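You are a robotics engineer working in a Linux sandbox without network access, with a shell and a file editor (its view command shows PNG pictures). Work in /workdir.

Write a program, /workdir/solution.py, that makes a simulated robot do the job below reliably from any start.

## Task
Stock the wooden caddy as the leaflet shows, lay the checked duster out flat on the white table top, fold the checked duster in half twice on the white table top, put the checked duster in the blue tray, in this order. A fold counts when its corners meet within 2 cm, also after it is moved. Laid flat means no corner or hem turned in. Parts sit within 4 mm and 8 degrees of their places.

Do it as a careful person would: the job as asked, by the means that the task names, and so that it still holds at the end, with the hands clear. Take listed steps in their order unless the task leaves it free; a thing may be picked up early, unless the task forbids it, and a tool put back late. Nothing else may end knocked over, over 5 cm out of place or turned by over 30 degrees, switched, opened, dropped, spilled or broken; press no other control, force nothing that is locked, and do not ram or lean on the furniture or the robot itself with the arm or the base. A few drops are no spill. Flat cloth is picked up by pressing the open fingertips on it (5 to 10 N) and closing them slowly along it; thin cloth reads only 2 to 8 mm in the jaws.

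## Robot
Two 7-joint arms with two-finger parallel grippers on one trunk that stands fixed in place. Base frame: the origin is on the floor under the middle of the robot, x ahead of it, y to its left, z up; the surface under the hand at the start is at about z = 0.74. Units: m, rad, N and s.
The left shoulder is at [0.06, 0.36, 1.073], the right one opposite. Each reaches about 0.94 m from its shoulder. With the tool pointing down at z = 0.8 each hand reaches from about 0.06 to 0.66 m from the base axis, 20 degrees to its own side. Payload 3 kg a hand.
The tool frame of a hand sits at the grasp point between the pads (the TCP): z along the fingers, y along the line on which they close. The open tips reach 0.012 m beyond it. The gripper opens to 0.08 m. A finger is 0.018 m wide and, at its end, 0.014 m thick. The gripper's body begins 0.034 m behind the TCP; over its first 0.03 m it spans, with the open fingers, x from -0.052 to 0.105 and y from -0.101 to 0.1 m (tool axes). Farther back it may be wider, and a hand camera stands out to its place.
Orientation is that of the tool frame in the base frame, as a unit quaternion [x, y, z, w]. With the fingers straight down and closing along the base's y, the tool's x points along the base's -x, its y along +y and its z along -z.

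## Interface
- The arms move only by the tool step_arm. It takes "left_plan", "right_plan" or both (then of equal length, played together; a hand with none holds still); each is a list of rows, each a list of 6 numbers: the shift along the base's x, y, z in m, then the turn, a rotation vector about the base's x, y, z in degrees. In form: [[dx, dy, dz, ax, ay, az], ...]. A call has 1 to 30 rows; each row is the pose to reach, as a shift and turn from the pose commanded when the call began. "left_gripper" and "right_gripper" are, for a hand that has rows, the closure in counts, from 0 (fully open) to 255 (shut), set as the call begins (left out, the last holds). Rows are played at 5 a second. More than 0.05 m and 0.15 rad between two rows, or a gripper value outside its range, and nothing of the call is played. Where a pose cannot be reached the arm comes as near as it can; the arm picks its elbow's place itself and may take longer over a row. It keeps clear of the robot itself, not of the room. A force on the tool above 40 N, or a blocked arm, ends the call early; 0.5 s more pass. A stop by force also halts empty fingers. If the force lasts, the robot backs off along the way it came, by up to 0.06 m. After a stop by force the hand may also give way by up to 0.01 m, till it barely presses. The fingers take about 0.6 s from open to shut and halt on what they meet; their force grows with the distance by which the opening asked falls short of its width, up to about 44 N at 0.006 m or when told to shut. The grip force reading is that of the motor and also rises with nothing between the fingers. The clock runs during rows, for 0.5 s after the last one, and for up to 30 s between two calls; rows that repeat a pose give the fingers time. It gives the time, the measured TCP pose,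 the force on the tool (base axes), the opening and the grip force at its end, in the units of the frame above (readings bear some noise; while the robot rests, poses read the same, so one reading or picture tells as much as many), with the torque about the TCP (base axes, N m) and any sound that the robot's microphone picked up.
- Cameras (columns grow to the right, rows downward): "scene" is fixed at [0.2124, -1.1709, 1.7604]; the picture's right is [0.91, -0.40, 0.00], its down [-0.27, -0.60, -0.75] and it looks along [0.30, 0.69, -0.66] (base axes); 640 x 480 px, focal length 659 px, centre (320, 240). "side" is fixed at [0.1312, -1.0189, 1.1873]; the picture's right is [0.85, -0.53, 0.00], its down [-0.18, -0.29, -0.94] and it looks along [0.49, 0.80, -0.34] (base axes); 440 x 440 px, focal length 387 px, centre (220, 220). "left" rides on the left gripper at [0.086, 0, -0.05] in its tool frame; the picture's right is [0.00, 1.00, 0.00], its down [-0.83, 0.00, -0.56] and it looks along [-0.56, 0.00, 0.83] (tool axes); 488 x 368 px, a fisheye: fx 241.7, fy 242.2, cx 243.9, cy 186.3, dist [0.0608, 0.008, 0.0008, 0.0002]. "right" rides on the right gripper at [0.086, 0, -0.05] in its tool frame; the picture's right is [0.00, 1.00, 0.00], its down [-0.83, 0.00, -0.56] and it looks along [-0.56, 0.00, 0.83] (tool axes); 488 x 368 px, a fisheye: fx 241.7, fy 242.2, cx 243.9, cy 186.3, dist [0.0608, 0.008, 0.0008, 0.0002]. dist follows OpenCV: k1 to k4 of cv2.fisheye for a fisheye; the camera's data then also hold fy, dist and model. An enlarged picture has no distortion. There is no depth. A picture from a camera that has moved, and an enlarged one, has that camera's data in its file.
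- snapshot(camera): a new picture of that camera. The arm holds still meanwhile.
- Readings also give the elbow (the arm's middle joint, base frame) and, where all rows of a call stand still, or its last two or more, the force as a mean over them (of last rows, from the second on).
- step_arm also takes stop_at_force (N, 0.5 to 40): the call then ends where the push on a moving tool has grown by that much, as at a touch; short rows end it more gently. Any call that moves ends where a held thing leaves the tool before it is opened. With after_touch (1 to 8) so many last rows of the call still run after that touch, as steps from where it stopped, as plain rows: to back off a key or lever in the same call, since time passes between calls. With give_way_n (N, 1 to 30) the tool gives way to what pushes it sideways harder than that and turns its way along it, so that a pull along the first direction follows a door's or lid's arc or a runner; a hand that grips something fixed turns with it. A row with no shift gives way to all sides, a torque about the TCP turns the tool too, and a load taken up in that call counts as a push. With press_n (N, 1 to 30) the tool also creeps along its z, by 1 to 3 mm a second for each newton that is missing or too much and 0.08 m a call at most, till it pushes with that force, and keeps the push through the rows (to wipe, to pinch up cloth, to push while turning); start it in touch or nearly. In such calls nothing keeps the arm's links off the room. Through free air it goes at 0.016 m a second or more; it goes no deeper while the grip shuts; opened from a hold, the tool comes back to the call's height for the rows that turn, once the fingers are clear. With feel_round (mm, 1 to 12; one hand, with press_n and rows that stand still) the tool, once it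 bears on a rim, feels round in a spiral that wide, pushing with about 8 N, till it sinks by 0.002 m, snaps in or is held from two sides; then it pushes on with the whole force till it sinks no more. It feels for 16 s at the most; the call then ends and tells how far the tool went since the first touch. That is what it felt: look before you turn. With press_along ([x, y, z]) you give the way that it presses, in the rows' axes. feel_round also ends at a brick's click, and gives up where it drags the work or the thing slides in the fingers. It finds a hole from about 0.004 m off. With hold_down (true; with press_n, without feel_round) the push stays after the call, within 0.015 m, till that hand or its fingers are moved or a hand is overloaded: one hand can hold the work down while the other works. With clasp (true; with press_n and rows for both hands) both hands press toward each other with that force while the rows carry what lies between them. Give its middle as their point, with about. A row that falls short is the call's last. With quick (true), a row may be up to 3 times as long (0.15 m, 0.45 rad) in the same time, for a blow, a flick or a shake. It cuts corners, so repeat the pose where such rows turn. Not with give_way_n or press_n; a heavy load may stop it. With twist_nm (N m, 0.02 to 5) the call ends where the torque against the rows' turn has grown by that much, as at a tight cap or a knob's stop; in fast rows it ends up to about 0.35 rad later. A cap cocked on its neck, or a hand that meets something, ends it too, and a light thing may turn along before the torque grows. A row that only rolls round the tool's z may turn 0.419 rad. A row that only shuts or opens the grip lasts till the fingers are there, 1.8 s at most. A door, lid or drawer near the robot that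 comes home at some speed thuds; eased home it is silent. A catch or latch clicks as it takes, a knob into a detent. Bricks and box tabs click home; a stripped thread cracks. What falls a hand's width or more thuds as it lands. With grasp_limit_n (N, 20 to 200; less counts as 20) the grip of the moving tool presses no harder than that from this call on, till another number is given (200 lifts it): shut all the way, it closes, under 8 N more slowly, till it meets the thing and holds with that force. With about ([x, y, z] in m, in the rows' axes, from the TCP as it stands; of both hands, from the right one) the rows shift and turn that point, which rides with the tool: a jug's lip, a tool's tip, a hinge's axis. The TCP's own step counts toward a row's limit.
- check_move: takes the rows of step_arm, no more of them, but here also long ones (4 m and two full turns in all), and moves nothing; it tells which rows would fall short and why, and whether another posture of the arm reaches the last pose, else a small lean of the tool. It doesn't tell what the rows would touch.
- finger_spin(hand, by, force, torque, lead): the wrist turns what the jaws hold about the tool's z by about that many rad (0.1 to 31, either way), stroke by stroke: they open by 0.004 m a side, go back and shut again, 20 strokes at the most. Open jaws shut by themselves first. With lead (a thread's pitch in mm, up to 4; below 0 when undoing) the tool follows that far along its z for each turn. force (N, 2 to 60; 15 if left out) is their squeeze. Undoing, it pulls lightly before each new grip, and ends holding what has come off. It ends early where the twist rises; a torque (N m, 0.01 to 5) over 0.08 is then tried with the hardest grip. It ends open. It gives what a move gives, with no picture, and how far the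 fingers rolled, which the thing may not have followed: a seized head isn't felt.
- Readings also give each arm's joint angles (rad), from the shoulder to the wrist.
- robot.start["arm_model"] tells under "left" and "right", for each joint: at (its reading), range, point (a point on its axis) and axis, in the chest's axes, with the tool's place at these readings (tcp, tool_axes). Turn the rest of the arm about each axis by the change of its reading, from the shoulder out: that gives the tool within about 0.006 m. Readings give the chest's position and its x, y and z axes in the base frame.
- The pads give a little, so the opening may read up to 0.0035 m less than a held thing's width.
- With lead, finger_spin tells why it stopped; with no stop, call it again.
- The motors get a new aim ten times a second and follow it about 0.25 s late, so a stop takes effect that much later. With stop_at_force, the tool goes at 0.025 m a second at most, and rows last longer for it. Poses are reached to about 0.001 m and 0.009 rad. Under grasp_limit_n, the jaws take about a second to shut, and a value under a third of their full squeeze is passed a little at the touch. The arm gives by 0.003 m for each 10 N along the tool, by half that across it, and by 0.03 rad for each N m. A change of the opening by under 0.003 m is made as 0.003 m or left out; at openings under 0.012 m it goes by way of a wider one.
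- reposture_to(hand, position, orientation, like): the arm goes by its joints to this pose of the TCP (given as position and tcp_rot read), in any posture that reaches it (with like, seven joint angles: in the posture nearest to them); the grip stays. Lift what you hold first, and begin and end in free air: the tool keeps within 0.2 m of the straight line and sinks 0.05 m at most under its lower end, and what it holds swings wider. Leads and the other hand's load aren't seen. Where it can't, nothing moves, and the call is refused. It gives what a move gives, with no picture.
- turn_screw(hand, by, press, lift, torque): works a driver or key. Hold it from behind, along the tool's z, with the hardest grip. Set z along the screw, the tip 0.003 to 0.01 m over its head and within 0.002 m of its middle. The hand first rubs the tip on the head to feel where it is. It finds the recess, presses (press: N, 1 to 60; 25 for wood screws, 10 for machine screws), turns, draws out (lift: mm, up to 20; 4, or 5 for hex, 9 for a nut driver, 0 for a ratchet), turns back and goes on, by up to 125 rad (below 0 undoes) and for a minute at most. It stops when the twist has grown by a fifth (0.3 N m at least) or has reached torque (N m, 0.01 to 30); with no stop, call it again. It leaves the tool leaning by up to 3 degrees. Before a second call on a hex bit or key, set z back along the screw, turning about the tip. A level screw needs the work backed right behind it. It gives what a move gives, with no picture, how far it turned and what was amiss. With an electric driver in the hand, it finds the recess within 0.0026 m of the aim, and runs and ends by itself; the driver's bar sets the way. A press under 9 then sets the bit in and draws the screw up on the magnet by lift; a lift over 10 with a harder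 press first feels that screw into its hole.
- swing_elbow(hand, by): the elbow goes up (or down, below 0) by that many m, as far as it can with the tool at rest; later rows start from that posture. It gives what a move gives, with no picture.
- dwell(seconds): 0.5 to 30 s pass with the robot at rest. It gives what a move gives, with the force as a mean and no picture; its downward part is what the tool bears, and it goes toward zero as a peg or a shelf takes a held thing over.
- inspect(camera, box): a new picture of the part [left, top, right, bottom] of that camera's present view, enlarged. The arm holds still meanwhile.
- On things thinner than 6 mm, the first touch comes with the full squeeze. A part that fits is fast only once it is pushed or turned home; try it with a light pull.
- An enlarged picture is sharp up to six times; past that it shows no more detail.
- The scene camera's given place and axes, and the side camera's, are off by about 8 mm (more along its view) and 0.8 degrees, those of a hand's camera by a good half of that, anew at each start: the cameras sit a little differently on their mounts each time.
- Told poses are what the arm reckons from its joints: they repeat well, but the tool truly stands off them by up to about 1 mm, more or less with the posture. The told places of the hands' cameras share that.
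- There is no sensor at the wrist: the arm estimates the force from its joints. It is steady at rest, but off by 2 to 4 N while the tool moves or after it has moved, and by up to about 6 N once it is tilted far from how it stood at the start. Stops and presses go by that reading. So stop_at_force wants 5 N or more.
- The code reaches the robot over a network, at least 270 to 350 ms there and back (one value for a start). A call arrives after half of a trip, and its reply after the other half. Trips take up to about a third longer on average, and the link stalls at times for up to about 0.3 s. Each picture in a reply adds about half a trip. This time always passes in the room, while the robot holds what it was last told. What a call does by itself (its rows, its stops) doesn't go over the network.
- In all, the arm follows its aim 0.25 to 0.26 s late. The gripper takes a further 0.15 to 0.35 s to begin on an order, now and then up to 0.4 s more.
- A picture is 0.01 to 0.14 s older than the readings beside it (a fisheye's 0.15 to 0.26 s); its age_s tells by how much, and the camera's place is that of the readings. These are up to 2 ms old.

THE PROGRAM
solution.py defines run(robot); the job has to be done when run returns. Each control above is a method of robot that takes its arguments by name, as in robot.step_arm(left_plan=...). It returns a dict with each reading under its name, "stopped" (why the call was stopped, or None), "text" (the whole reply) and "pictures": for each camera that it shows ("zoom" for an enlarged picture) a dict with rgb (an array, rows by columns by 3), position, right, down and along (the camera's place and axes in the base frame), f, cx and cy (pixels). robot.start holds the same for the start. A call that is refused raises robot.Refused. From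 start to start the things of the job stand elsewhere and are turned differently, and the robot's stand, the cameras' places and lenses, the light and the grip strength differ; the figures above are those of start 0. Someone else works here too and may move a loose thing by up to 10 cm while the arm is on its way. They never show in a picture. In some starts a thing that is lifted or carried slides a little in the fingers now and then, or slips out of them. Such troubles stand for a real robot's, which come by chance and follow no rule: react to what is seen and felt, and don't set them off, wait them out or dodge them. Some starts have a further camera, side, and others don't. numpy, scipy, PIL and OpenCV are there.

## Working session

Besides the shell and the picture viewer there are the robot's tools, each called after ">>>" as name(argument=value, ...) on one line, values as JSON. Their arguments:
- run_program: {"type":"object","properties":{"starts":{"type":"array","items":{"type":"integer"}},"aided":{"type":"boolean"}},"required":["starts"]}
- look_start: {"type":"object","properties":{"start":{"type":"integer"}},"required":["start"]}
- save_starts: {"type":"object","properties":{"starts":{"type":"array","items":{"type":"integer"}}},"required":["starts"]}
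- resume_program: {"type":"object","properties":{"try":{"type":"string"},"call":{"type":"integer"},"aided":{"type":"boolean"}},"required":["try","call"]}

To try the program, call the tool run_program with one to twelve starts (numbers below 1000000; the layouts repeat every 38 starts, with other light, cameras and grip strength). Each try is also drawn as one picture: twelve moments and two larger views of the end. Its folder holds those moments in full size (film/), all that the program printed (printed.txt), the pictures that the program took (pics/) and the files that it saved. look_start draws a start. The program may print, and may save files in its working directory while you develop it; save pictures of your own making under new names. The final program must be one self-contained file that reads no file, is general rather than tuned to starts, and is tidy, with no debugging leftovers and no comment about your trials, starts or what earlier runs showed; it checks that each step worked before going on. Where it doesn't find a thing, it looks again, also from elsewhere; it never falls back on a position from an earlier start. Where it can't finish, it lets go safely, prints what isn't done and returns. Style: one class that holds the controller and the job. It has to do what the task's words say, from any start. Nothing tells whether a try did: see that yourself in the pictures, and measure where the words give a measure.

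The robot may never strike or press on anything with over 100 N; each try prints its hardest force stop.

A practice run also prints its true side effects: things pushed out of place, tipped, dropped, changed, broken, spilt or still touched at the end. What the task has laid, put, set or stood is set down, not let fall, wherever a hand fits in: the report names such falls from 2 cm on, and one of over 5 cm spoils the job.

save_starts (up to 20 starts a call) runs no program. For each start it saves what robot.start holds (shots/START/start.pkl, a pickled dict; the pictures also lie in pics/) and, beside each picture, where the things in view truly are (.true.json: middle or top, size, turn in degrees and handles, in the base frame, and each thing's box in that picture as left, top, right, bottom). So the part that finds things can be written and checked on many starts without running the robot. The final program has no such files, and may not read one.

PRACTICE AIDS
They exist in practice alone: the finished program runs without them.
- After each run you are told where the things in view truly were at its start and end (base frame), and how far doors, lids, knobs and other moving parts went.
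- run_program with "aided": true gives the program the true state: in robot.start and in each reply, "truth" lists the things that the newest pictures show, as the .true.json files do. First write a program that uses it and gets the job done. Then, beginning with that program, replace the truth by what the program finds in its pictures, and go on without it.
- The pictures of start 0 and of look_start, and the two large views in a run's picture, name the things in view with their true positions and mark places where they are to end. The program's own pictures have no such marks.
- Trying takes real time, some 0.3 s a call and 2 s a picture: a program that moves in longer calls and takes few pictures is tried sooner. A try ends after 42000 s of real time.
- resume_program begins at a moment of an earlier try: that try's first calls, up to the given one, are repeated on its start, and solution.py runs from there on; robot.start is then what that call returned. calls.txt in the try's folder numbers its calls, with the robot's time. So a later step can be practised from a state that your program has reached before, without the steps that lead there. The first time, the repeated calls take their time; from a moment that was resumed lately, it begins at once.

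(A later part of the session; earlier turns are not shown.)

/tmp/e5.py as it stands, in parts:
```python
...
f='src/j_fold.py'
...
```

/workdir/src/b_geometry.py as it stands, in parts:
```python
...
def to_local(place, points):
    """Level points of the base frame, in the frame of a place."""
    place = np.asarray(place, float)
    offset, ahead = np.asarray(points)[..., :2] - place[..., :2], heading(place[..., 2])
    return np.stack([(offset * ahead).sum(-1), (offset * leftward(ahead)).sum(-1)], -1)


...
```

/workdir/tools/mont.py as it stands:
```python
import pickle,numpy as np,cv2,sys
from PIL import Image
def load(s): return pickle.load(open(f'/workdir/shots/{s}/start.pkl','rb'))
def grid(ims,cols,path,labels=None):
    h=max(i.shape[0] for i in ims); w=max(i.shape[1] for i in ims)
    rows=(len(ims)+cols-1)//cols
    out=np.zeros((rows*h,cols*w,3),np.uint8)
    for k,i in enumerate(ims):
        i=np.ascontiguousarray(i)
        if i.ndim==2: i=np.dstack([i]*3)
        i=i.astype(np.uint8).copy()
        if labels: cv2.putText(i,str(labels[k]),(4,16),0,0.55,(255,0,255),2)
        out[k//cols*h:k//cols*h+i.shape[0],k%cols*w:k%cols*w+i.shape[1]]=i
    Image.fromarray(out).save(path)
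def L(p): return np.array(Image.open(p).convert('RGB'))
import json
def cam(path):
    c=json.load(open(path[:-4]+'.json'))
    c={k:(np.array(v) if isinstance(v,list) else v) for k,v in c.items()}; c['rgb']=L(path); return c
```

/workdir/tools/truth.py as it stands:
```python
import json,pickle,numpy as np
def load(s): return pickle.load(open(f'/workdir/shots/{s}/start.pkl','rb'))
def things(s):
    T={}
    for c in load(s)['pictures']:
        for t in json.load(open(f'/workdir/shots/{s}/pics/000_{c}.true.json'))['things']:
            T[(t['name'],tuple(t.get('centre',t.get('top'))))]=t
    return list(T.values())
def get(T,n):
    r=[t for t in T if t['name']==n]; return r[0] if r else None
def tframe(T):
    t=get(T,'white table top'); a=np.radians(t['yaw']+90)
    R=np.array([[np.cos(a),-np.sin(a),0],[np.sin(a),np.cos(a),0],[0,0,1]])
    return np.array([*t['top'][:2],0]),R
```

```bash
cd /workdir && sed -n 1,75p runs/101_start191/log.txt | cut -c1-220; cat tools/lib.py; ls runs/101_start191 | head -30
```

```text
#1 2.2/2 repo  l n0 p[0.3747, 0.458, 1.04] f[1.6, 0.2, -0.2] w0.0801 dq 0.01 
#2 4.5/4 repo  r n0 p[0.3318, -0.5466, 1.0401] f[-0.9, -0.7, -1.0] w0.0801 dq 0.02 
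#3 8.0/6 repo  l n0 p[0.6744, 0.2472, 0.9678] f[1.4, 1.2, -1.8] w0.0801 dq 0.02 
#4 8.0/8 snap left  
#5 10.3/9 repo  l n0 p[0.6173, 0.2743, 0.9409] f[0.6, 2.4, -2.5] w0.0801 dq 0.02 
#6 10.3/10 snap left  
#7 12.5/12 repo  l n0 p[0.6533, 0.2026, 0.9517] f[2.9, -0.7, -0.5] w0.0801 dq 0.01 
#8 12.5/13 snap left  
#9 16.1/16 repo  l n0 p[0.6086, 0.2082, 0.9672] f[0.6, -1.3, 2.0] w0.0801 dq 0.01 
#10 16.1/18 snap left  
#11 19.3/20 repo  l n0 p[0.664, 0.2385, 1.0077] f[3.4, -0.6, -0.6] w0.0801 dq 0.06 
#12 19.3/21 snap left  
#13 21.7/23 repo  l n0 p[0.6838, 0.253, 0.9508] f[-2.5, 2.1, -0.6] w0.0801 dq 0.02 
#14 21.7/25 snap left  
#15 24.3/26 repo  l n0 p[0.6095, 0.365, 0.9681] f[0.9, 1.6, -1.3] w0.0801 dq 0.04 
#16 24.3/27 snap left  
#17 27.6/30 repo  l n0 p[0.3751, 0.4578, 1.0403] f[-0.5, -0.7, 0.1] w0.0801 dq 0.00 
#18 31.1/33 repo  r n0 p[0.6183, -0.1089, 0.9679] f[0.0, 0.4, 1.7] w0.0801 dq 0.03 
#19 31.1/34 snap right  
#20 34.0/36 repo  r n0 p[0.5649, -0.1026, 0.9405] f[-0.6, 0.7, 2.8] w0.0801 dq 0.04 
#21 34.0/38 snap right  
#22 36.0/39 repo  r n0 p[0.6107, -0.1636, 0.9515] f[1.5, 0.3, 1.2] w0.0801 dq 0.01 
#23 36.0/40 snap right  
#24 38.9/42 repo  r n0 p[0.6036, -0.1845, 0.968] f[0.9, -0.7, -0.7] w0.0801 dq 0.07 
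#25 38.9/44 snap right  
#26 42.0/47 repo  r n0 p[0.6072, -0.1057, 1.0073] f[-1.0, 0.0, -0.3] w0.0801 dq 0.05 
#27 42.0/48 snap right  
#28 44.4/50 repo  r n0 p[0.6184, -0.1152, 0.9514] f[-1.4, -0.4, 2.4] w0.0801 dq 0.02 
#29 44.4/51 snap right  
#30 47.0/53 repo  r n0 p[0.5131, -0.0377, 0.9681] f[0.8, 0.4, 1.5] w0.0801 dq 0.06 
#31 47.0/54 snap right  
#32 50.5/57 repo  r n0 p[0.4969, -0.4815, 1.038] f[0.1, 0.0, 2.9] w0.0801 dq 0.07 
#33 50.5/59 snap right  
#34 53.6/61 repo  r n0 p[0.5517, -0.1562, 1.0375] f[-0.9, 0.7, 1.6] w0.0801 dq 0.22 
#35 53.6/62 snap right  
#36 57.1/65 repo  r n0 p[0.3319, -0.5468, 1.04] f[1.4, -0.3, 1.4] w0.0801 dq 0.01 
#37 59.8/67 repo  l n0 p[0.5963, 0.1105, 1.0376] f[0.2, -0.7, -1.8] w0.0801 dq 0.02 
#38 59.8/68 snap left  
#39 62.7/70 repo  l n0 p[0.6381, 0.3664, 1.0377] f[0.5, 0.1, -2.0] w0.0801 dq 0.01 
#40 62.7/71 snap left  
#41 62.7/73 snap scene  
  plan left plan_seating 0.0
#42 72.0/87 repo  l n0 p[0.6512, 0.4836, 0.8726] f[3.1, -1.1, -2.0] w0.0801 dq 0.01 
#43 72.0/88 snap left  
#44 75.3/92 step  l n3 p[0.6527, 0.4836, 0.8025] f[0.1, -3.1, -1.0] w0.0549  
#45 76.8/93 step  l n7 p[0.6523, 0.4838, 0.7952] f[0.9, -1.3, 0.2] w0.0549  stop_at_force stopped in row 4 (left hand): the force on the tool changed by as much as was asked; the commanded pose now lies on the row's line
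Trouble with the green spool: the fingers met something on the way down
#46 76.8/94 snap scene  
  TRUTH [([0.652, 0.484, 0.762], 0)]
#47 78.7/95 step  l n3 p[0.6519, 0.4837, 0.8808] f[1.4, -2.6, -2.2] w0.0549  
#48 80.1/96 step  l n1 p[0.6519, 0.4839, 0.8804] f[0.2, -3.4, -0.3] w0.0801  
#49 81.9/98 repo  l n0 p[0.6617, 0.4827, 0.9699] f[1.7, 0.5, -1.4] w0.0801 dq 0.02 
#50 81.9/99 snap left  
  stray spot [0.6553 0.4828 0.768 ] 0.8454739455410005
#51 84.0/100 repo  l n0 p[0.6735, 0.4789, 0.9487] f[2.4, -0.2, -0.3] w0.0801 dq 0.44 stopped (left hand): the force on the tool passed its limit at 40 N (the readings are from after the stop); the commanded pose is now t
#52 86.0/102 repo  l n0 p[0.6301, 0.4837, 0.933] f[1.3, -5.7, 1.8] w0.0801 dq 0.38 stopped (left hand): the force on the tool passed its limit at 40 N (the readings are from after the stop); the commanded pose is now the
#53 90.4/106 repo  l n0 p[0.6523, 0.402, 0.923] f[2.4, -0.3, -1.6] w0.0801 dq 0.04 
#54 90.4/107 snap left  
#55 90.4/109 insp left  
  STRAY TRUTH [([0.652, 0.484, 0.762], 0)]
#56 94.9/111 repo  l n0 p[0.3744, 0.458, 1.0404] f[1.9, -1.4, -1.1] w0.0801 dq 0.01 
#57 97.1/113 repo  r n0 p[0.5407, -0.3177, 1.0381] f[1.5, -0.1, 1.1] w0.0801 dq 0.02 
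#58 97.1/114 snap right  
#59 100.4/117 repo  r n0 p[0.595, 0.0061, 1.0376] f[0.9, -1.0, 0.3] w0.0801 dq 0.01 
#60 100.4/117 snap right  
#61 104.6/120 repo  r n0 p[0.333, -0.5456, 1.0405] f[-0.1, -2.4, 0.6] w0.0801 dq 0.01 
#62 107.4/123 repo  l n0 p[0.6401, 0.2729, 1.0378] f[2.3, 0.3, -1.7] w0.0801 dq 0.01 
#63 107.4/124 snap left  
#64 109.6/125 repo  l n0 p[0.6835, 0.4792, 1.039] f[-2.6, -9.4, -1.2] w0.0801 dq 0.07 stopped (left hand): the force on the tool passed its limit at 150 N (the readings are from after the stop); the commanded pose is now
  stray spot [0.6553 0.4908 0.768 ] 0.9184194946580859
  stray spot [0.6393 0.4428 0.768 ] 0.296133060816793
#65 115.6/137 repo  l n0 p[0.6887, 0.4775, 1.0213] f[-0.9, -5.1, -2.5] w0.0801 dq 0.57 stopped (left hand): the force on the tool passed its limit at 40 N (the readings are from after the stop); the commanded pose is now
#66 117.3/139 repo  l n0 p[0.6744, 0.4786, 0.9971] f[-2.1, -5.9, 1.4] w0.0801 dq 0.65 stopped (left hand): the force on the tool passed its limit at 40 N (the readings are from after the stop); the commanded pose is now 
#67 121.3/141 repo  l n0 p[0.6531, 0.4097, 0.9225] f[1.5, 0.6, 0.4] w0.0801 dq 0.02 
#68 121.3/142 snap left  
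import sys,glob,types,pickle,time; sys.path.insert(0,'/workdir/tools')
import numpy as np, cv2
import truth as TR
from mont import grid as montage, L
np.set_printoptions(precision=4,suppress=True,linewidth=170)
exec(''.join(open(f).read() for f in sorted(glob.glob('/workdir/src/[a-y]_*.py'))))
def job(s):
    return Job(types.SimpleNamespace(start=TR.load(s)))
def start_views(j): return [j.view_of(p,c) for c,p in j.robot.start['pictures'].items()]
def u8(im): return np.nan_to_num(im).clip(0,255).astype(np.uint8)
def topshow(im): return np.ascontiguousarray(u8(im).swapaxes(0,1)[::-1,::-1])
def unpack(x):
    if isinstance(x,dict): return {k:(v.astype(np.float32) if k in('image','whole') else unpack(v)) for k,v in x.items()}
    if isinstance(x,(list,tuple)): return [unpack(v) for v in x]
    return x
def undump(p): return unpack(pickle.load(open(p,'rb')))
class Fake:
    """kinematic stand-in for the robot"""
    class Refused(Exception): pass
    def __init__(s,n): s.start=TR.load(n); s.job=None; s.n=0
    def put(s,h,q):
        T=s.job.flange(h,q[None])[0]; return {h+'_position':T[:3,3],h+'_tcp_rot':Rotation.from_matrix(T[:3,:3]).as_quat(),h+'_joint angles':q,'stopped':None,'text':''}
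    def reposture_to(s,hand,like,**k): s.n+=1; return s.put(hand,np.array(like))
    def snapshot(s,camera): return {'pictures':{camera:s.start['pictures'][camera]}}
    def step_arm(s,**a):
        r={}
        for h in HANDS:
            if h+'_plan' in a:
                q=s.job.joints(h)[None]; T=s.job.aim[h]
                for row in a[h+'_plan']:
                    q,ok=s.job.solve(h,q,rigid(Rotation.from_rotvec(row[3:],degrees=True).as_matrix()@T[:3,:3],T[:3,3]+row[:3])[None],3)
                r.update(s.put(h,q[0]))
                if h+'_gripper' in a: r[h+'_gripper_width']=max(0.003,0.08*(1-a[h+'_gripper']/255))
        return r
def fake(n):
    r=Fake(n); r.job=Job(r); return r.job

def recal(j,S,more=()):
    for h in HANDS:
        V,c=S[h]; j.mount[h]=np.eye(4)
        for v in V: j.remount(v)
        j.fit_mount(h,V,j.track_features(V,c))
    for v in [*S['survey'],*more]: j.remount(v)

def truth_job(s):
    j=fake(s); T=TR.things(s); V=start_views(j)
    def pl(n):
        t=TR.get(T,n); return np.array([*t.get('centre',t.get('top'))[:2],np.radians(t['yaw']+90)])
    j.table=pl('white table top'); j.tray=pl('tray'); j.find_leaflet(V)
    for h in HANDS: j.park(h)
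    j.caddy=pl('wooden caddy')
    for t in T:
        for sh in (SPOOL,POT,ROLL):
            if sh.name in t['name']: j.loose.append(Part(t['name'].split()[0],sh,at_height(t['centre'],TABLE_Z)))
    j.T=T
    return j
exec(open('/workdir/dev/hook.py').read())
def pic_view(j,f):
    import json
    p=json.load(open(f[:-4]+'.json')); p['rgb']=L(f); cam=f.split('_')[-1][:-4]
    if cam in HANDS:
        told=rigid(np.transpose([p[a] for a in ('right','down','along')]),p['position']); s=j.robot.start; q=s['pictures'][cam]
        t0=rigid(np.transpose([q[a] for a in ('right','down','along')]),q['position']); T=told@np.linalg.inv(t0)@rigid(Rotation.from_quat(s[cam+'_tcp_rot']).as_matrix(),s[cam+'_position'])
        j.readings[cam+'_position']=T[:3,3]; j.readings[cam+'_tcp_rot']=Rotation.from_matrix(T[:3,:3]).as_quat()
        j.readings[cam+'_joint angles']=j.trace(cam,T[None,None],np.zeros(1))[0][0,0]; j.readings[OTHER[cam]+'_joint angles']=j.rest[OTHER[cam]]
    return j.view_of(p,cam)
def run_job(r,name='state'):
    j=fake(int(r.split('start')[-1])%38); d=pickle.load(open(r+'/%s.pkl'%name,'rb')); restore(j,d.get('state',d)); return j
calls.txt
dust01.pkl
dust02.pkl
dust03.pkl
dust04.pkl
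dust05.pkl
dust06.pkl
dust07.pkl
dust08.pkl
dust09.pkl
dust10.pkl
dust11.pkl
dust12.pkl
dust13.pkl
dust14.pkl
dust15.pkl
dust16.pkl
dust17.pkl
dust18.pkl
dust19.pkl
dust20.pkl
film
film.png
log.txt
pics
printed.txt
solution.py
state.pkl
stocked.pkl
stray1.pkl
```

```bash
cd /workdir/tools && cat > tab.py <<'E'
from lib import *
import os
for r in sorted(glob.glob('../runs/09*')+glob.glob('../runs/10*')+glob.glob('../runs/08*')):
    if not os.path.exists(r+'/stocked.pkl'): continue
    d=pickle.load(open(r+'/stocked.pkl','rb')); s=int(r.split('start')[-1])%38
    T=TR.things(s); t=TR.get(T,'white table top'); p=np.array([*t.get('centre',t.get('top'))[:2],np.radians(t['yaw']+90)])
    print(r[8:],s,np.round(to_local(p,d['table'])*1000),round(d['table'][2]-p[2],3),p, d['leaflet'] is None)
E
python3 tab.py; ls ../runs/101_start191/pics | head -30
```

```text
080_start24 24 [-1.  1.] 0.009 [ 0.66  -0.17  -0.192] False
080_start26 26 [-0. -1.] -0.003 [ 0.718   0.175  -0.1222] False
080_start27 27 [ 1. -1.] -0.004 [0.713  0.261  0.2094] False
080_start28 28 [-0. -1.] -0.007 [ 0.798  -0.106  -0.0698] False
080_start29 29 [ 2. -1.] 0.002 [ 0.661  -0.172  -0.0698] False
080_start30 30 [-2.  0.] -0.008 [ 0.694  -0.214  -0.1571] False
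080_start31 31 [1. 0.] 0.002 [ 0.656  -0.132  -0.0873] False
080_start32 32 [ 2. -1.] -0.003 [0.743  0.008  0.0698] False
080_start33 33 [ 1. -1.] -0.0 [ 0.829 -0.072  0.   ] False
080_start34 34 [-0.  0.] -0.006 [0.691  0.121  0.2269] False
080_start35 35 [4. 0.] 0.007 [0.752  0.06   0.2094] False
080_start36 36 [-1.  2.] -0.001 [0.663  0.178  0.2094] False
081_start37 37 [ 3. -1.] -0.004 [ 0.781 -0.125  0.   ] False
081_start38 0 [-1.  2.] 0.007 [ 0.723  -0.097   0.0349] False
081_start39 1 [ 1. -2.] 0.005 [ 0.73   -0.124  -0.1745] False
081_start40 2 [1. 0.] -0.008 [0.785  0.116  0.2094] False
081_start42 4 [ 1. -0.] 0.004 [ 0.77   -0.078   0.0349] False
081_start43 5 [3. 0.] 0.005 [ 0.704  -0.002   0.1222] False
081_start44 6 [ 0. -1.] -0.007 [ 0.724 -0.159 -0.192] False
081_start45 7 [-0.  0.] 0.005 [ 0.709  -0.137  -0.0349] False
081_start47 9 [-1.  1.] 0.009 [ 0.734   0.011  -0.1745] False
081_start69 31 [ 2. -0.] -0.0 [ 0.656  -0.132  -0.0873] False
094_start160 8 [-0. -0.] 0.008 [ 0.829  -0.048  -0.0524] False
094_start168 16 [-1. -1.] -0.005 [ 0.661  -0.183  -0.2443] False
094_start175 23 [ 0. -0.] 0.008 [ 0.641  -0.15   -0.1222] False
094_start178 26 [-1. -0.] -0.001 [ 0.718   0.175  -0.1222] False
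094_start180 28 [ 0. -1.] -0.009 [ 0.798  -0.106  -0.0698] False
094_start181 29 [ 4. -0.] 0.003 [ 0.661  -0.172  -0.0698] False
094_start183 31 [ 1. -2.] -0.004 [ 0.656  -0.132  -0.0873] False
094_start185 33 [ 0. -0.] 0.008 [ 0.829 -0.072  0.   ] False
094_start189 37 [ 1. -2.] -0.004 [ 0.781 -0.125  0.   ] False
101_start190 0 [-1. -1.] 0.008 [ 0.723  -0.097   0.0349] False
101_start191 1 [ -2. 157.] 0.008 [ 0.73   -0.124  -0.1745] False
101_start193 3 [ 3. -2.] -0.009 [ 0.8    -0.071   0.0698] False
101_start195 5 [1. 2.] 0.001 [ 0.704  -0.002   0.1222] False
101_start196 6 [-1. -1.] -0.007 [ 0.724 -0.159 -0.192] False
101_start199 9 [ 3. -0.] 0.005 [ 0.734   0.011  -0.1745] False
101_start201 11 [-1. -2.] -0.009 [ 0.756 -0.18  -0.192] False
101_start208 18 [0. 0.] 0.004 [0.669  0.032  0.0698] False
101_start210 20 [ 2. -1.] 0.001 [ 0.669  -0.027   0.0524] False
101_start213 23 [ 1. -0.] 0.005 [ 0.641  -0.15   -0.1222] False
101_start215 25 [ 1. -4.] 0.002 [ 0.705  -0.161  -0.2618] False
101_start226 36 [ 2. -1.] -0.007 [0.663  0.178  0.2094] False
000_left.json
000_left.png
000_right.json
000_right.png
000_scene.json
000_scene.png
000_side.json
000_side.png
005_left.json
005_left.png
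007_left.json
007_left.png
009_left.json
009_left.png
012_left.json
012_left.png
014_left.json
014_left.png
017_left.json
017_left.png
019_left.json
019_left.png
023_right.json
023_right.png
026_right.json
026_right.png
028_right.json
028_right.png
030_right.json
030_right.png
```

```bash
cd /workdir/tools && cat mont.py; ls ../shots | head -80 | tr '\n' ' '; ls ../runs/101_start191/pics | sed -n 30,60p | tr '\n' ' '; python3 - <<'E'
from lib import *
P='../runs/101_start191/pics/'
import os
fs=['000_scene','000_side','000_left','000_right']+[f[:-4] for f in sorted(os.listdir(P)) if f.endswith('png')][18:23]
print(fs)
ims=[cv2.resize(L(P+f+'.png'),(488,368)) for f in fs]
from PIL import Image
Image.fromarray(np.vstack([np.hstack(ims[i:i+3]) for i in (0,3,6)])).save('../view/a.png')
E
```

```text
import pickle,numpy as np,cv2,sys
from PIL import Image
def load(s): return pickle.load(open(f'/workdir/shots/{s}/start.pkl','rb'))
def grid(ims,cols,path,labels=None):
    h=max(i.shape[0] for i in ims); w=max(i.shape[1] for i in ims)
    rows=(len(ims)+cols-1)//cols
    out=np.zeros((rows*h,cols*w,3),np.uint8)
    for k,i in enumerate(ims):
        i=np.ascontiguousarray(i)
        if i.ndim==2: i=np.dstack([i]*3)
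        i=i.astype(np.uint8).copy()
        if labels: cv2.putText(i,str(labels[k]),(4,16),0,0.55,(255,0,255),2)
        out[k//cols*h:k//cols*h+i.shape[0],k%cols*w:k%cols*w+i.shape[1]]=i
    Image.fromarray(out).save(path)
def L(p): return np.array(Image.open(p).convert('RGB'))
import json
def cam(path):
    c=json.load(open(path[:-4]+'.json'))
    c={k:(np.array(v) if isinstance(v,list) else v) for k,v in c.items()}; c['rgb']=L(path); return c
0 1 10 11 12 13 14 15 16 17 18 19 2 20 21 22 23 24 25 26 27 28 29 3 30 31 32 33 34 35 36 37 4 5 6 7 8 9 030_right.png 033_right.json 033_right.png 036_right.json 036_right.png 038_right.json 038_right.png 041_right.json 041_right.png 043_right.json 043_right.png 047_left.json 047_left.png 050_left.json 050_left.png 051_scene.json 051_scene.png 054_left.json 054_left.png 057_scene.json 057_scene.png 061_left.json 061_left.png 067_left.json 067_left.png 068_zoom.json 068_zoom.png 072_right.json 072_right.png 074_right.json 074_right.png ['000_scene', '000_side', '000_left', '000_right', '041_right', '043_right', '047_left', '050_left', '051_scene']
```

View /workdir/view/a.png

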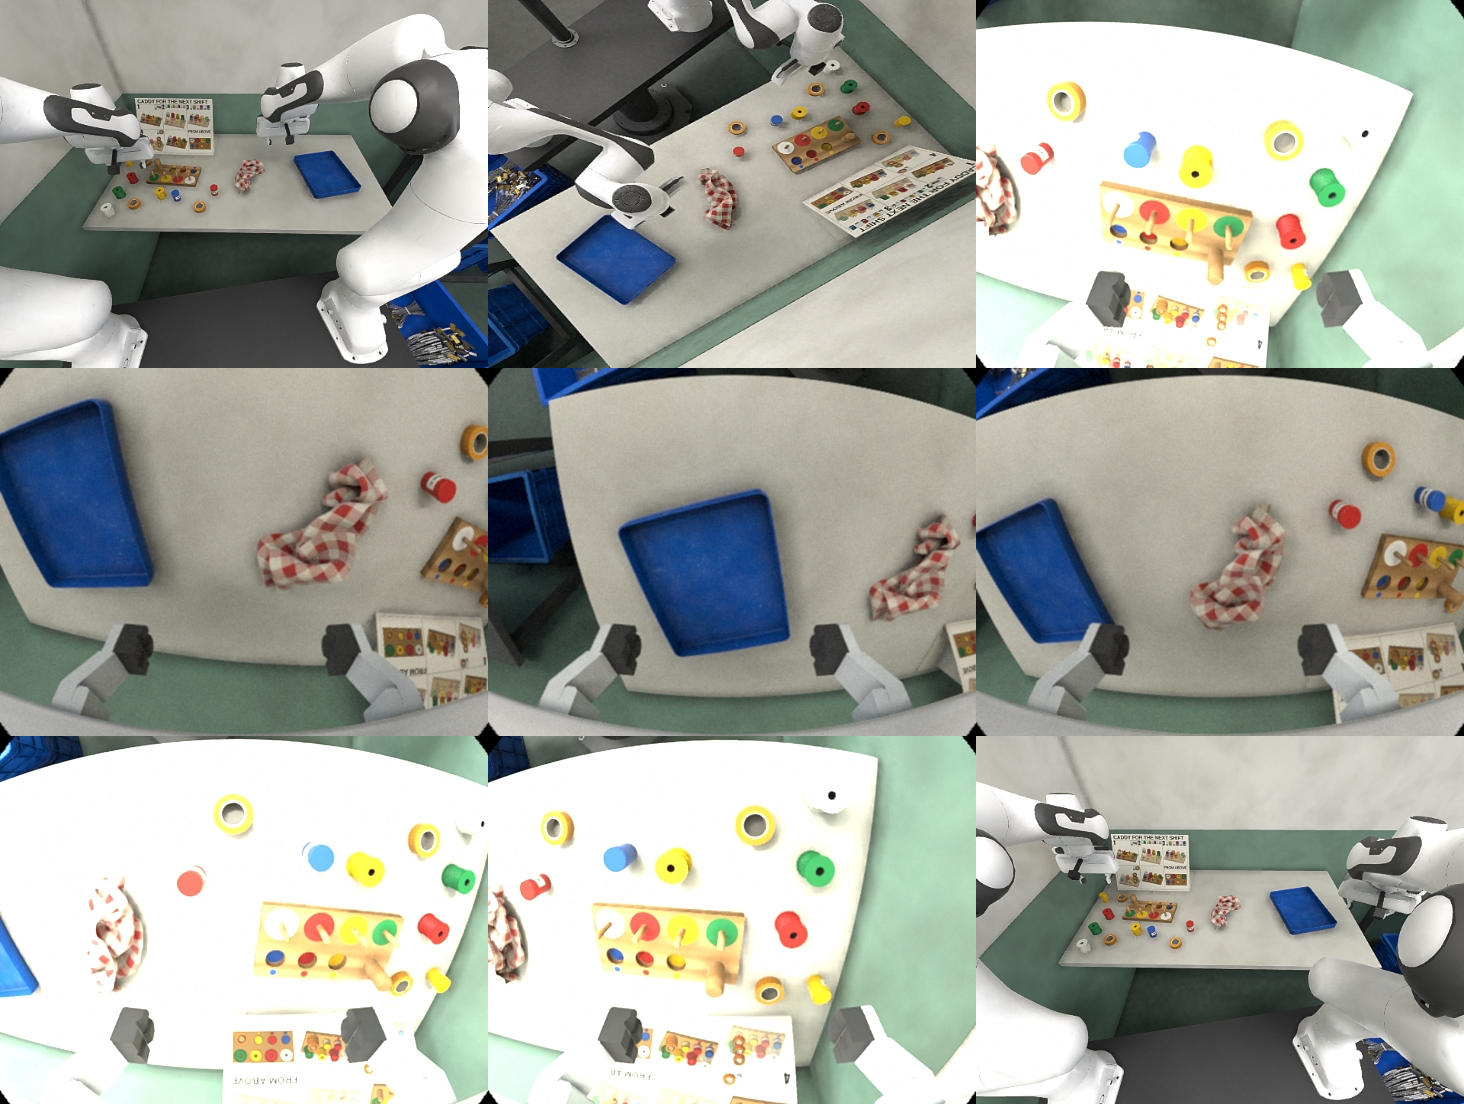

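```bash
cd /workdir/tools && cat > expo.py <<'E'
import glob,numpy as np
from mont import L
seen={}
for f in sorted(glob.glob('../runs/*/pics/000_left.png')+glob.glob('../shots/*/pics/000_left.png')):
    s=f.split('/')[2].split('start')[-1]
    if not s.isdigit() or int(s) in seen: continue
    o=[]
    for c in ('left','right','scene'):
        im=L(f.replace('000_left','000_'+c)); g=im[40:250,100:400].reshape(-1,3); o+=[int(np.percentile(g.min(1),70)),round(float((g.min(1)>=250).mean()),2)]
    seen[int(s)]=o
A=np.array([[s,*o] for s,o in seen.items()]); print(len(A))
for k,c in ((1,'left'),(3,'right'),(5,'scene')):
    print(c,sorted(A[:,k].astype(int).tolist())); print([(int(a[0]),a[k],a[k+1]) for a in A if a[k]>225 or a[k]<90])
E
python3 expo.py; ls ../shots/0 ../shots/0/pics
```

```text
82
left [80, 82, 82, 91, 95, 97, 118, 124, 130, 136, 137, 138, 140, 140, 140, 141, 141, 142, 142, 142, 144, 144, 145, 145, 146, 146, 146, 147, 147, 148, 148, 150, 150, 150, 151, 152, 153, 153, 155, 155, 157, 157, 158, 158, 159, 160, 160, 160, 160, 160, 161, 161, 162, 163, 164, 165, 165, 168, 168, 168, 169, 169, 170, 170, 171, 171, 172, 174, 174, 176, 176, 177, 177, 177, 177, 178, 183, 187, 188, 196, 197, 255]
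[(103, np.float64(80.0), np.float64(0.0)), (140, np.float64(82.0), np.float64(0.0)), (178, np.float64(82.0), np.float64(0.0)), (191, np.float64(255.0), np.float64(0.67))]
right [118, 136, 140, 142, 142, 142, 143, 143, 144, 146, 146, 147, 147, 148, 148, 149, 150, 151, 153, 154, 154, 154, 155, 155, 156, 157, 157, 157, 157, 157, 158, 159, 159, 159, 159, 159, 159, 159, 160, 160, 161, 161, 162, 162, 162, 162, 163, 164, 165, 165, 166, 167, 167, 168, 168, 168, 169, 169, 170, 170, 170, 170, 172, 172, 174, 174, 175, 175, 176, 176, 177, 182, 184, 184, 185, 187, 192, 197, 198, 199, 209, 210]
[]
scene [110, 117, 118, 118, 119, 121, 123, 125, 127, 128, 130, 131, 132, 133, 133, 134, 134, 136, 137, 138, 139, 140, 141, 141, 142, 143, 143, 144, 144, 145, 146, 148, 150, 151, 151, 152, 153, 153, 153, 154, 154, 155, 155, 155, 155, 157, 157, 158, 158, 159, 159, 159, 160, 160, 160, 162, 162, 162, 162, 163, 163, 163, 163, 164, 165, 165, 165, 165, 165, 166, 167, 167, 168, 168, 170, 171, 171, 179, 181, 184, 188, 188]
[]
../shots/0:
pics
start.pkl

../shots/0/pics:
000_left.json
000_left.png
000_left.true.json
000_right.json
000_right.png
000_right.true.json
000_scene.json
000_scene.png
000_scene.true.json
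000_side.json
000_side.png
000_side.true.json
```

```bash
cd /workdir && cat src/e_parts.py
```

```text
    # ------------------------------------------------------------ seeing the caddy and its parts

    def caddy_obstacles(self, without=None):
        """The caddy, the parts and the crumpled duster, which yields about the part left out, as obstacles.

        Till the caddy is found, the whole table counts as that high.
        """
        if self.caddy is None:
            return [block(self.table, TABLE_HALF, POST_Z)]
        heap = np.array(self.heap)
        for cloth in heap if without is not None else ():
            cloth[5] -= max(without.shape.radius + 0.012 - side_gap(cloth, middle_of(without)), 0)
        return [block(self.caddy, BOARD_HALF, BOARD_Z),
                block([*to_base(self.caddy, POST_XY), 0.0], (0, 0), POST_Z, POST_RADIUS),
                *(block([*to_base(self.caddy, part.spot)[:2], 0.0], (0, 0), PEG_Z, PEG_RADIUS)
                  for part in STOCK if part.shape is SPOOL),
                *(block_of(part) for part in self.loose + self.in_caddy() if part is not without), *heap]

    def in_caddy(self):
        """The parts that are seated, with their spots in the base frame."""
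        return [part._replace(spot=to_base(self.caddy, part.spot)) for part in self.seated]

    def find_caddy(self, views, places):
        """Find the caddy by its pattern of colours, searching from places. Tells whether it was seen."""
        marks = {"amber": [at_height(grid([-0.06, 0.0, 0.06], [-0.118, -0.06, 0.005, 0.063, 0.118]), BOARD_Z)]}
        for part in STOCK[:-3]:
            z = part.spot[2] + part.shape.height if part in self.seated else (part.spot[2] + BOARD_Z) / 2
            marks.setdefault(part.colour, []).append(circle([*part.spot[:2], z], 0.016 if part.shape.bore else 0.006, 6))
        layers = [(view, tint(view["image"], colour), np.vstack(points))
                  for colour, points in marks.items() for view in views if colour != "white"]

        def likeness(places, _):
            found = np.hstack([sample(view, to_base(places[:, None], points), image) for view, image, points in layers])
            return np.nansum(found, 1, keepdims=True) / np.maximum(np.isfinite(found).sum(1, keepdims=True), 35)

        place, marks = best_place(likeness, places, 0.016, 0.003, BOARD_HALF[1])
        self.contrast = marks
        if marks[0] > 0.5:
            self.caddy = place
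        return marks[0] > 0.5

    def fit_caddy(self, view):
        """The caddy's exact pose in a view, or None if it is not seen about where it stood."""
        outline = along_sides(at_height(rectangle(BOARD_HALF), BOARD_Z))
        strokes = [np.stack([outline[:-4], outline[4:]], 1), rim([*POST_XY, POST_Z], POST_RADIUS - 0.0025, 20)]
        for part in STOCK[:-3]:
            if part in self.seated:
                strokes.append(rim(np.add(part.spot, [0, 0, part.shape.height]), part.shape.radius))
            elif part.shape is SPOOL:
                strokes.append(rim(part.spot, DISC_RADIUS))
            else:
                strokes += [rim([*part.spot[:2], BOARD_Z], HOLE_RADIUS), rim([DOT_X, part.spot[1], BOARD_Z], DOT_RADIUS)]
        start = upright([*self.caddy[:2], 0.0], self.caddy[2])
        pose, share = fit_edges(view, np.vstack(strokes), start, (0.005, 0.005, 0, 0, 0, 0.05))
        self.share = share
        if share < 0.35:
            return None
        self.caddy = np.array([*pose[:2, 3], bearing(pose[:2, 0])])
        return pose

    def find_heap(self, views):
        """Find the crumpled duster, as the largest patch of reddish checks, and keep it as an obstacle."""
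        spots = level_grid(self.table, 0.78, 0.004, TABLE_Z + 0.02)
        votes = []
        for view in views:
            vote = sample(view, spots, reddish(view["image"]) * ~self.on_leaflet(view))
            votes.append(np.where(unit(view["frame"][:3, 3] - spots)[..., 2] > 0.65, vote - 0.4, np.nan))
        checks = (np.nansum(votes, 0) > 0) & within(self.table, TABLE_HALF, spots) & ~within(self.caddy, BOARD_HALF, spots)
        patches, count = ndimage.label(ndimage.binary_closing(checks, iterations=2))
        if count:
            patch = np.float32(spots[patches == 1 + np.bincount(patches.ravel())[1:].argmax(), :2])
            self.duster, way = line_through(patch)
            self.heap = [block([*middle, np.radians(turn)], np.array(sides) / 2 - 0.01, HEAP_Z, 0.016)
                         for middle, sides, turn in map(cv2.minAreaRect, np.array_split(patch[np.argsort(patch @ way)], 4))]

    def accounted_for(self, view, colour):
        """The pixels of a view where things already known may show a colour."""
        hulls = [hull_of(part) for part in self.loose + self.in_caddy() if colour in (part.colour, "white")]
        for part in STOCK:
            if part.colour == colour and part.shape is not ROLL:
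                radius = DISC_RADIUS if part.shape is SPOOL else HOLE_RADIUS
                hulls.append(circle(to_base(self.caddy, [*part.spot[:2], BOARD_Z]), radius + 0.002))
            if part[:2] == (colour, POT):
                hulls.append(circle(to_base(self.caddy, [DOT_X, part.spot[1], BOARD_Z]), DOT_RADIUS + 0.002))
        if colour == "amber":
            hulls += [hull_of_block(wood) for wood in self.caddy_obstacles()[:6]]
        if colour == "blue":
            hulls.append(hull_of_block(block(self.tray, TRAY_HALF, TABLE_Z + TRAY_HEIGHT), 0.005))
        if colour in ("red", "white"):
            hulls += map(hull_of_block, self.heap)
        beyond_table = colour in ("blue", "white") and ~within(self.table, TABLE_HALF - 0.006, ground(view))
        return covered(view, hulls) | beyond_table

    def on_leaflet(self, view):
        """The pixels of a view that the leaflet takes up."""
        return covered(view, [] if self.leaflet is None else [to_base(self.leaflet, along_sides(self.leaflet_card()))])

    def part_marks(self, view, raster, colour, shape):
        """How well a view bears out that a part's top lies at each point of a 2 mm raster; NaN if it cannot tell."""
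        share = tint(view["image"], colour) * (colour == "white" or ~self.accounted_for(view, colour))
        layers = np.dstack([share, view["image"].max(-1), self.on_leaflet(view)])
        share, value, on_card = np.moveaxis(np.nan_to_num(sample(view, raster, layers), nan=-1.0), -1, 0)
        usable = (value >= 0) & (unit(view["frame"][:3, 3] - raster)[..., 2] > 0.55)
        if self.leaflet is not None:
            usable &= (on_card <= 0) | (to_local(self.leaflet, raster)[..., 0] < 0.01)
        radius, bore = shape.radius / 0.002, shape.bore / 0.002
        face = (bore + 1 if bore else -1, radius - 1)
        light = np.maximum(ring_mean(value, *face), 1)
        if colour == "white":
            beyond = np.clip((ring_mean(value, radius + 1, radius + 3) / light - 0.8) / 0.3, 0, 1)
        else:
            beyond = ring_mean(share, radius + 1, radius + 3)
        if shape is SPOOL:
            middle = np.clip(1.5 * ring_mean(value, -1, bore - 1) / light - 0.6, 0, 1)
        else:
            middle = ring_mean(share, -1, bore - 1) if bore else np.abs(ring_mean(value, -1, 2) / light - 1)
        usable = ring_mean(np.float32(usable), -1, radius + 2) > 0.98
        usable &= within(self.table, TABLE_HALF - 0.005, raster) & ~within(self.caddy, BOARD_HALF, raster)
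        return np.where(usable, ring_mean(share, *face) - 0.6 * beyond - 1.2 * middle, np.nan)

    def find_parts(self, views):
        """Bring the list of standing parts up to date, as far as views show the table."""
        eyes = np.array([view["frame"][:3, 3] for view in views])
        reach = 1.4 * (eyes[:, 2:] - TABLE_Z) + 0.02
        low = np.clip((to_local(self.table, eyes) - reach).min(0), -TABLE_HALF - 0.05, TABLE_HALF - 0.1)
        high = np.clip((to_local(self.table, eyes) + reach).max(0), low + 0.1, TABLE_HALF + 0.03)
        spots = to_base(self.table, np.stack(np.meshgrid(*map(np.arange, low, high, (0.002, 0.002))), -1))
        for colour, shape in dict.fromkeys(part[:2] for part in STOCK):
            before = [part for part in self.loose if part[:2] == (colour, shape) and stands(part)]
            self.loose = [part for part in self.loose if part[:2] != (colour, shape) or not stands(part)]
            wanted = self.missing(colour, shape)
            if wanted <= 0:
                continue
            raster = at_height(spots, TABLE_Z + shape.height)
            marks = np.array([self.part_marks(view, raster, colour, shape) for view in views])
            weights = length(eyes[:, None, None] - raster) ** -6 * np.isfinite(marks)
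            marks, seen = np.nansum(marks * weights, 0) / (weights.sum(0) + 1e-9), spots[weights.any(0)]
            found = []
            while len(found) < wanted and marks.max() > 0.6:
                peak = np.unravel_index(marks.argmax(), marks.shape)
                pose, _ = self.fit_part(views[weights[(..., *peak)].argmax()], shape,
                                        upright(at_height(spots[peak], TABLE_Z)), (0.003, 0.003, 0, 0, 0, 0))
                self.marks = getattr(self, "marks", []) + [round(float(marks.max()), 2)]
                found.append(Part(colour, shape, pose[:3, 3]))
                marks[length(spots - spots[peak]) < 1.8 * shape.radius] = 0
            found += [part for part in before if (length(seen - part.spot[:2]) < 0.008).sum() < 45
                      and all(length(part.spot - new.spot) > 0.03 for new in found)]
            self.loose += found[:wanted]

    def missing(self, colour, shape):
        """How many parts of a sort are neither seated nor known to be anywhere else."""
        wanted, known = ([part[:2] for part in parts].count((colour, shape)) for parts in (STOCK, self.seated + self.loose))
        return wanted - known

    @staticmethod
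    def fit_part(view, shape, pose, freedom, reaches=(4, 2.5, 2)):
        """The exact pose of a part whose foot is about at pose, and how well its edges bear that out."""
        eye = transform(np.linalg.inv(pose), view["frame"][:3, 3])
        foot = rim([0, 0, shape.rims[0][1]], shape.rims[0][0], 90)
        strokes = [foot[unit(foot[:, 0, :2]) @ eye[:2] > shape.radius + 0.3 * length(eye[:2])],
                   rim([0, 0, shape.height], shape.radius, 60)]
        strokes += [rim([0, 0, shape.height], shape.bore, 20)] if shape.bore else []
        return fit_edges(view, np.vstack(strokes), pose, freedom, reaches)

    def stray_signs(self, view, colour):
        """From 0 to 1 for each pixel: whether it shows a thing of a colour that is not accounted for.

        A white spool is told from the table by its ridges.
        """
        image, known = view["image"], self.accounted_for(view, colour)
        signs = np.nan_to_num(tint(image, colour))
        if colour == "amber":
            known &= covered(view, map(hull_of, self.loose + self.in_caddy())) | (image[..., 2] > 0.38 * image[..., 0])
        if colour == "white":
            grey = np.log(view["whole"].mean(-1) + 20)
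            detail = np.abs(cv2.GaussianBlur(grey, (0, 0), 0.6) - cv2.GaussianBlur(grey, (0, 0), 1.5))
            neutral = np.ptp(image, axis=-1) < 0.16 * image.max(-1) + 6
            edges = np.uint8((detail > 0.02) & ndimage.minimum_filter(neutral & ~known, 7))
            backdrop = covered(view, [to_base(place, along_sides(at_height(rectangle(half - 0.004), z)))
                                      for place, half, z in ((self.caddy, BOARD_HALF, BOARD_Z),
                                                             (self.tray, TRAY_HALF - 0.008, TABLE_Z))])
            signs = np.float32((cv2.morphologyEx(edges, cv2.MORPH_CLOSE, disc(6)) > 0) | (backdrop & neutral))
        return signs * ~(known | ndimage.maximum_filter(self.on_leaflet(view), round(0.035 * view["focal"][0])))

    def stray_spots(self, views, colour):
        """The likeliest spots of a thing of a colour that is not accounted for, the best first."""
        spots = level_grid(self.table, 0.78, 0.004, TABLE_Z + 0.028)
        signs = []
        for view in views:
            layers = np.dstack([self.stray_signs(view, colour), view["image"][..., 0]])
            sign, seen = np.moveaxis(sample(view, spots, layers), -1, 0)
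            signs.append(np.where(np.isfinite(seen) & (unit(view["frame"][:3, 3] - spots)[..., 2] > 0.6), sign, np.nan))
        marks = ring_mean(np.nansum(signs, 0) / np.maximum(np.isfinite(signs).sum(0), 1), -1, 5)
        marks *= within(self.table, TABLE_HALF, spots)
        found = []
        while len(found) < 2 and marks.max() > 0.25:
            found.append(spots[np.unravel_index(marks.argmax(), marks.shape)])
            print("  stray spot", found[-1], marks.max())
            marks[length(spots - found[-1]) < 0.05] = 0
        return found

    def silhouette(self, view, colour, spot):
        """An enlarged view at a quarter of its size: 1 on the stray part about a spot, -1 off it, else about 0."""
        signs = ndimage.binary_opening(self.stray_signs(view, colour) > 0.5, iterations=10)
        blobs, count = ndimage.label(ndimage.maximum_filter(signs, 80))
        inside = np.zeros(signs.shape, np.uint8)
        if count:
            signs &= blobs == np.bincount(blobs[signs]).argmax()
            cv2.fillConvexPoly(inside, cv2.convexHull(cv2.findNonZero(np.uint8(signs))), 1)
        in_front = [hull_of_block(thing) for thing in self.caddy_obstacles()[1:]
                    if length(thing[:2] - view["frame"][:2, 3]) < length(spot[:2] - view["frame"][:2, 3])]
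        unsure = covered(view, in_front) | self.on_leaflet(view) | np.isnan(view["image"][..., 0])
        layer = np.where(inside, 1.0, np.where(unsure | self.accounted_for(view, colour), -0.05, -1.0))
        return cv2.resize(layer, None, fx=0.25, fy=0.25, interpolation=cv2.INTER_AREA)

    def fit_stray(self, views, step, spot, least):
        """The part, in any attitude, that best fits what enlarged views show about a spot; None if by less than least."""
        if step.colour == "white":
            match, layers = ridge_match, [edge_ways(view["image"]) for view in views]
        else:
            match, layers = outline_match, [self.silhouette(view, step.colour, spot) for view in views]

        def parts(guesses):
            axis = unit(guesses[..., 3:])
            return Part(step.colour, step.shape, guesses[..., :3] - axis * step.shape.height / 2, axis)

        chance = np.random.default_rng(0)
        axes = [(0, 0, 1), (0, 0, -1), *circle([0, 0, 0], 1, 12), *circle([0, 0, 1], 1, 6), *circle([0, 0, -1], 1, 6)]
        guesses = np.hstack([np.tile(spot, (len(axes), 1)), 0.03 * unit(axes)])
        for spread in np.geomspace(0.008, 0.0003, 30):
            trials = guesses[:, None] + spread * chance.normal(size=(len(guesses), 20, 6)) * (np.arange(20) > 0)[:, None]
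            marks = match(views, layers, parts(np.concatenate(trials))).reshape(len(guesses), -1)
            order = np.argsort(-marks.max(1))[:max(len(guesses) - 1, 4)]
            guesses = trials[order, marks.argmax(1)[order]]
        part = parts(guesses[0])
        print("  stray", middle_of(part), part.axis, marks.max(1)[order])
        if marks.max() < least or hull_of(part, 0.0)[:, 2].min() < TABLE_Z - 0.008:
            return None
        return flipped(part) if step.shape.bore and part.axis[2] < 0 else part

    def examine(self, step, spot, least):
        """Look closely from several sides at a stray part about a spot. Gives it as it lies, or None."""
        outward, views = bearing(spot[:2]), []
        for turn, slant in ((0.0, 0.15), (-1.1, 0.7), (0.9, 0.7)):
            view = self.look_at(spot, 0.21, yaw=outward + turn, slant=slant)
            if view is not None:
                views.append(self.enlarge(view, spot, 0.06))
        self.note_stray(views, step, spot)
        part = self.fit_stray(views, step, spot, least) if len(views) > 1 else None
        if part is None or hull_of(part, 0.0)[:, 2].min() > TABLE_Z + 0.0035 or 0.15 < abs(part.axis[2]) < 0.98:
            return part
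        axis = unit(part.axis * ([0, 0, 1] if abs(part.axis[2]) > 0.5 else [1, 1, 0]))
        middle = at_height(middle_of(part), TABLE_Z + (part.shape.height / 2 if axis[2] else part.shape.radius))
        return part._replace(spot=middle - axis * part.shape.height / 2, axis=axis)
```

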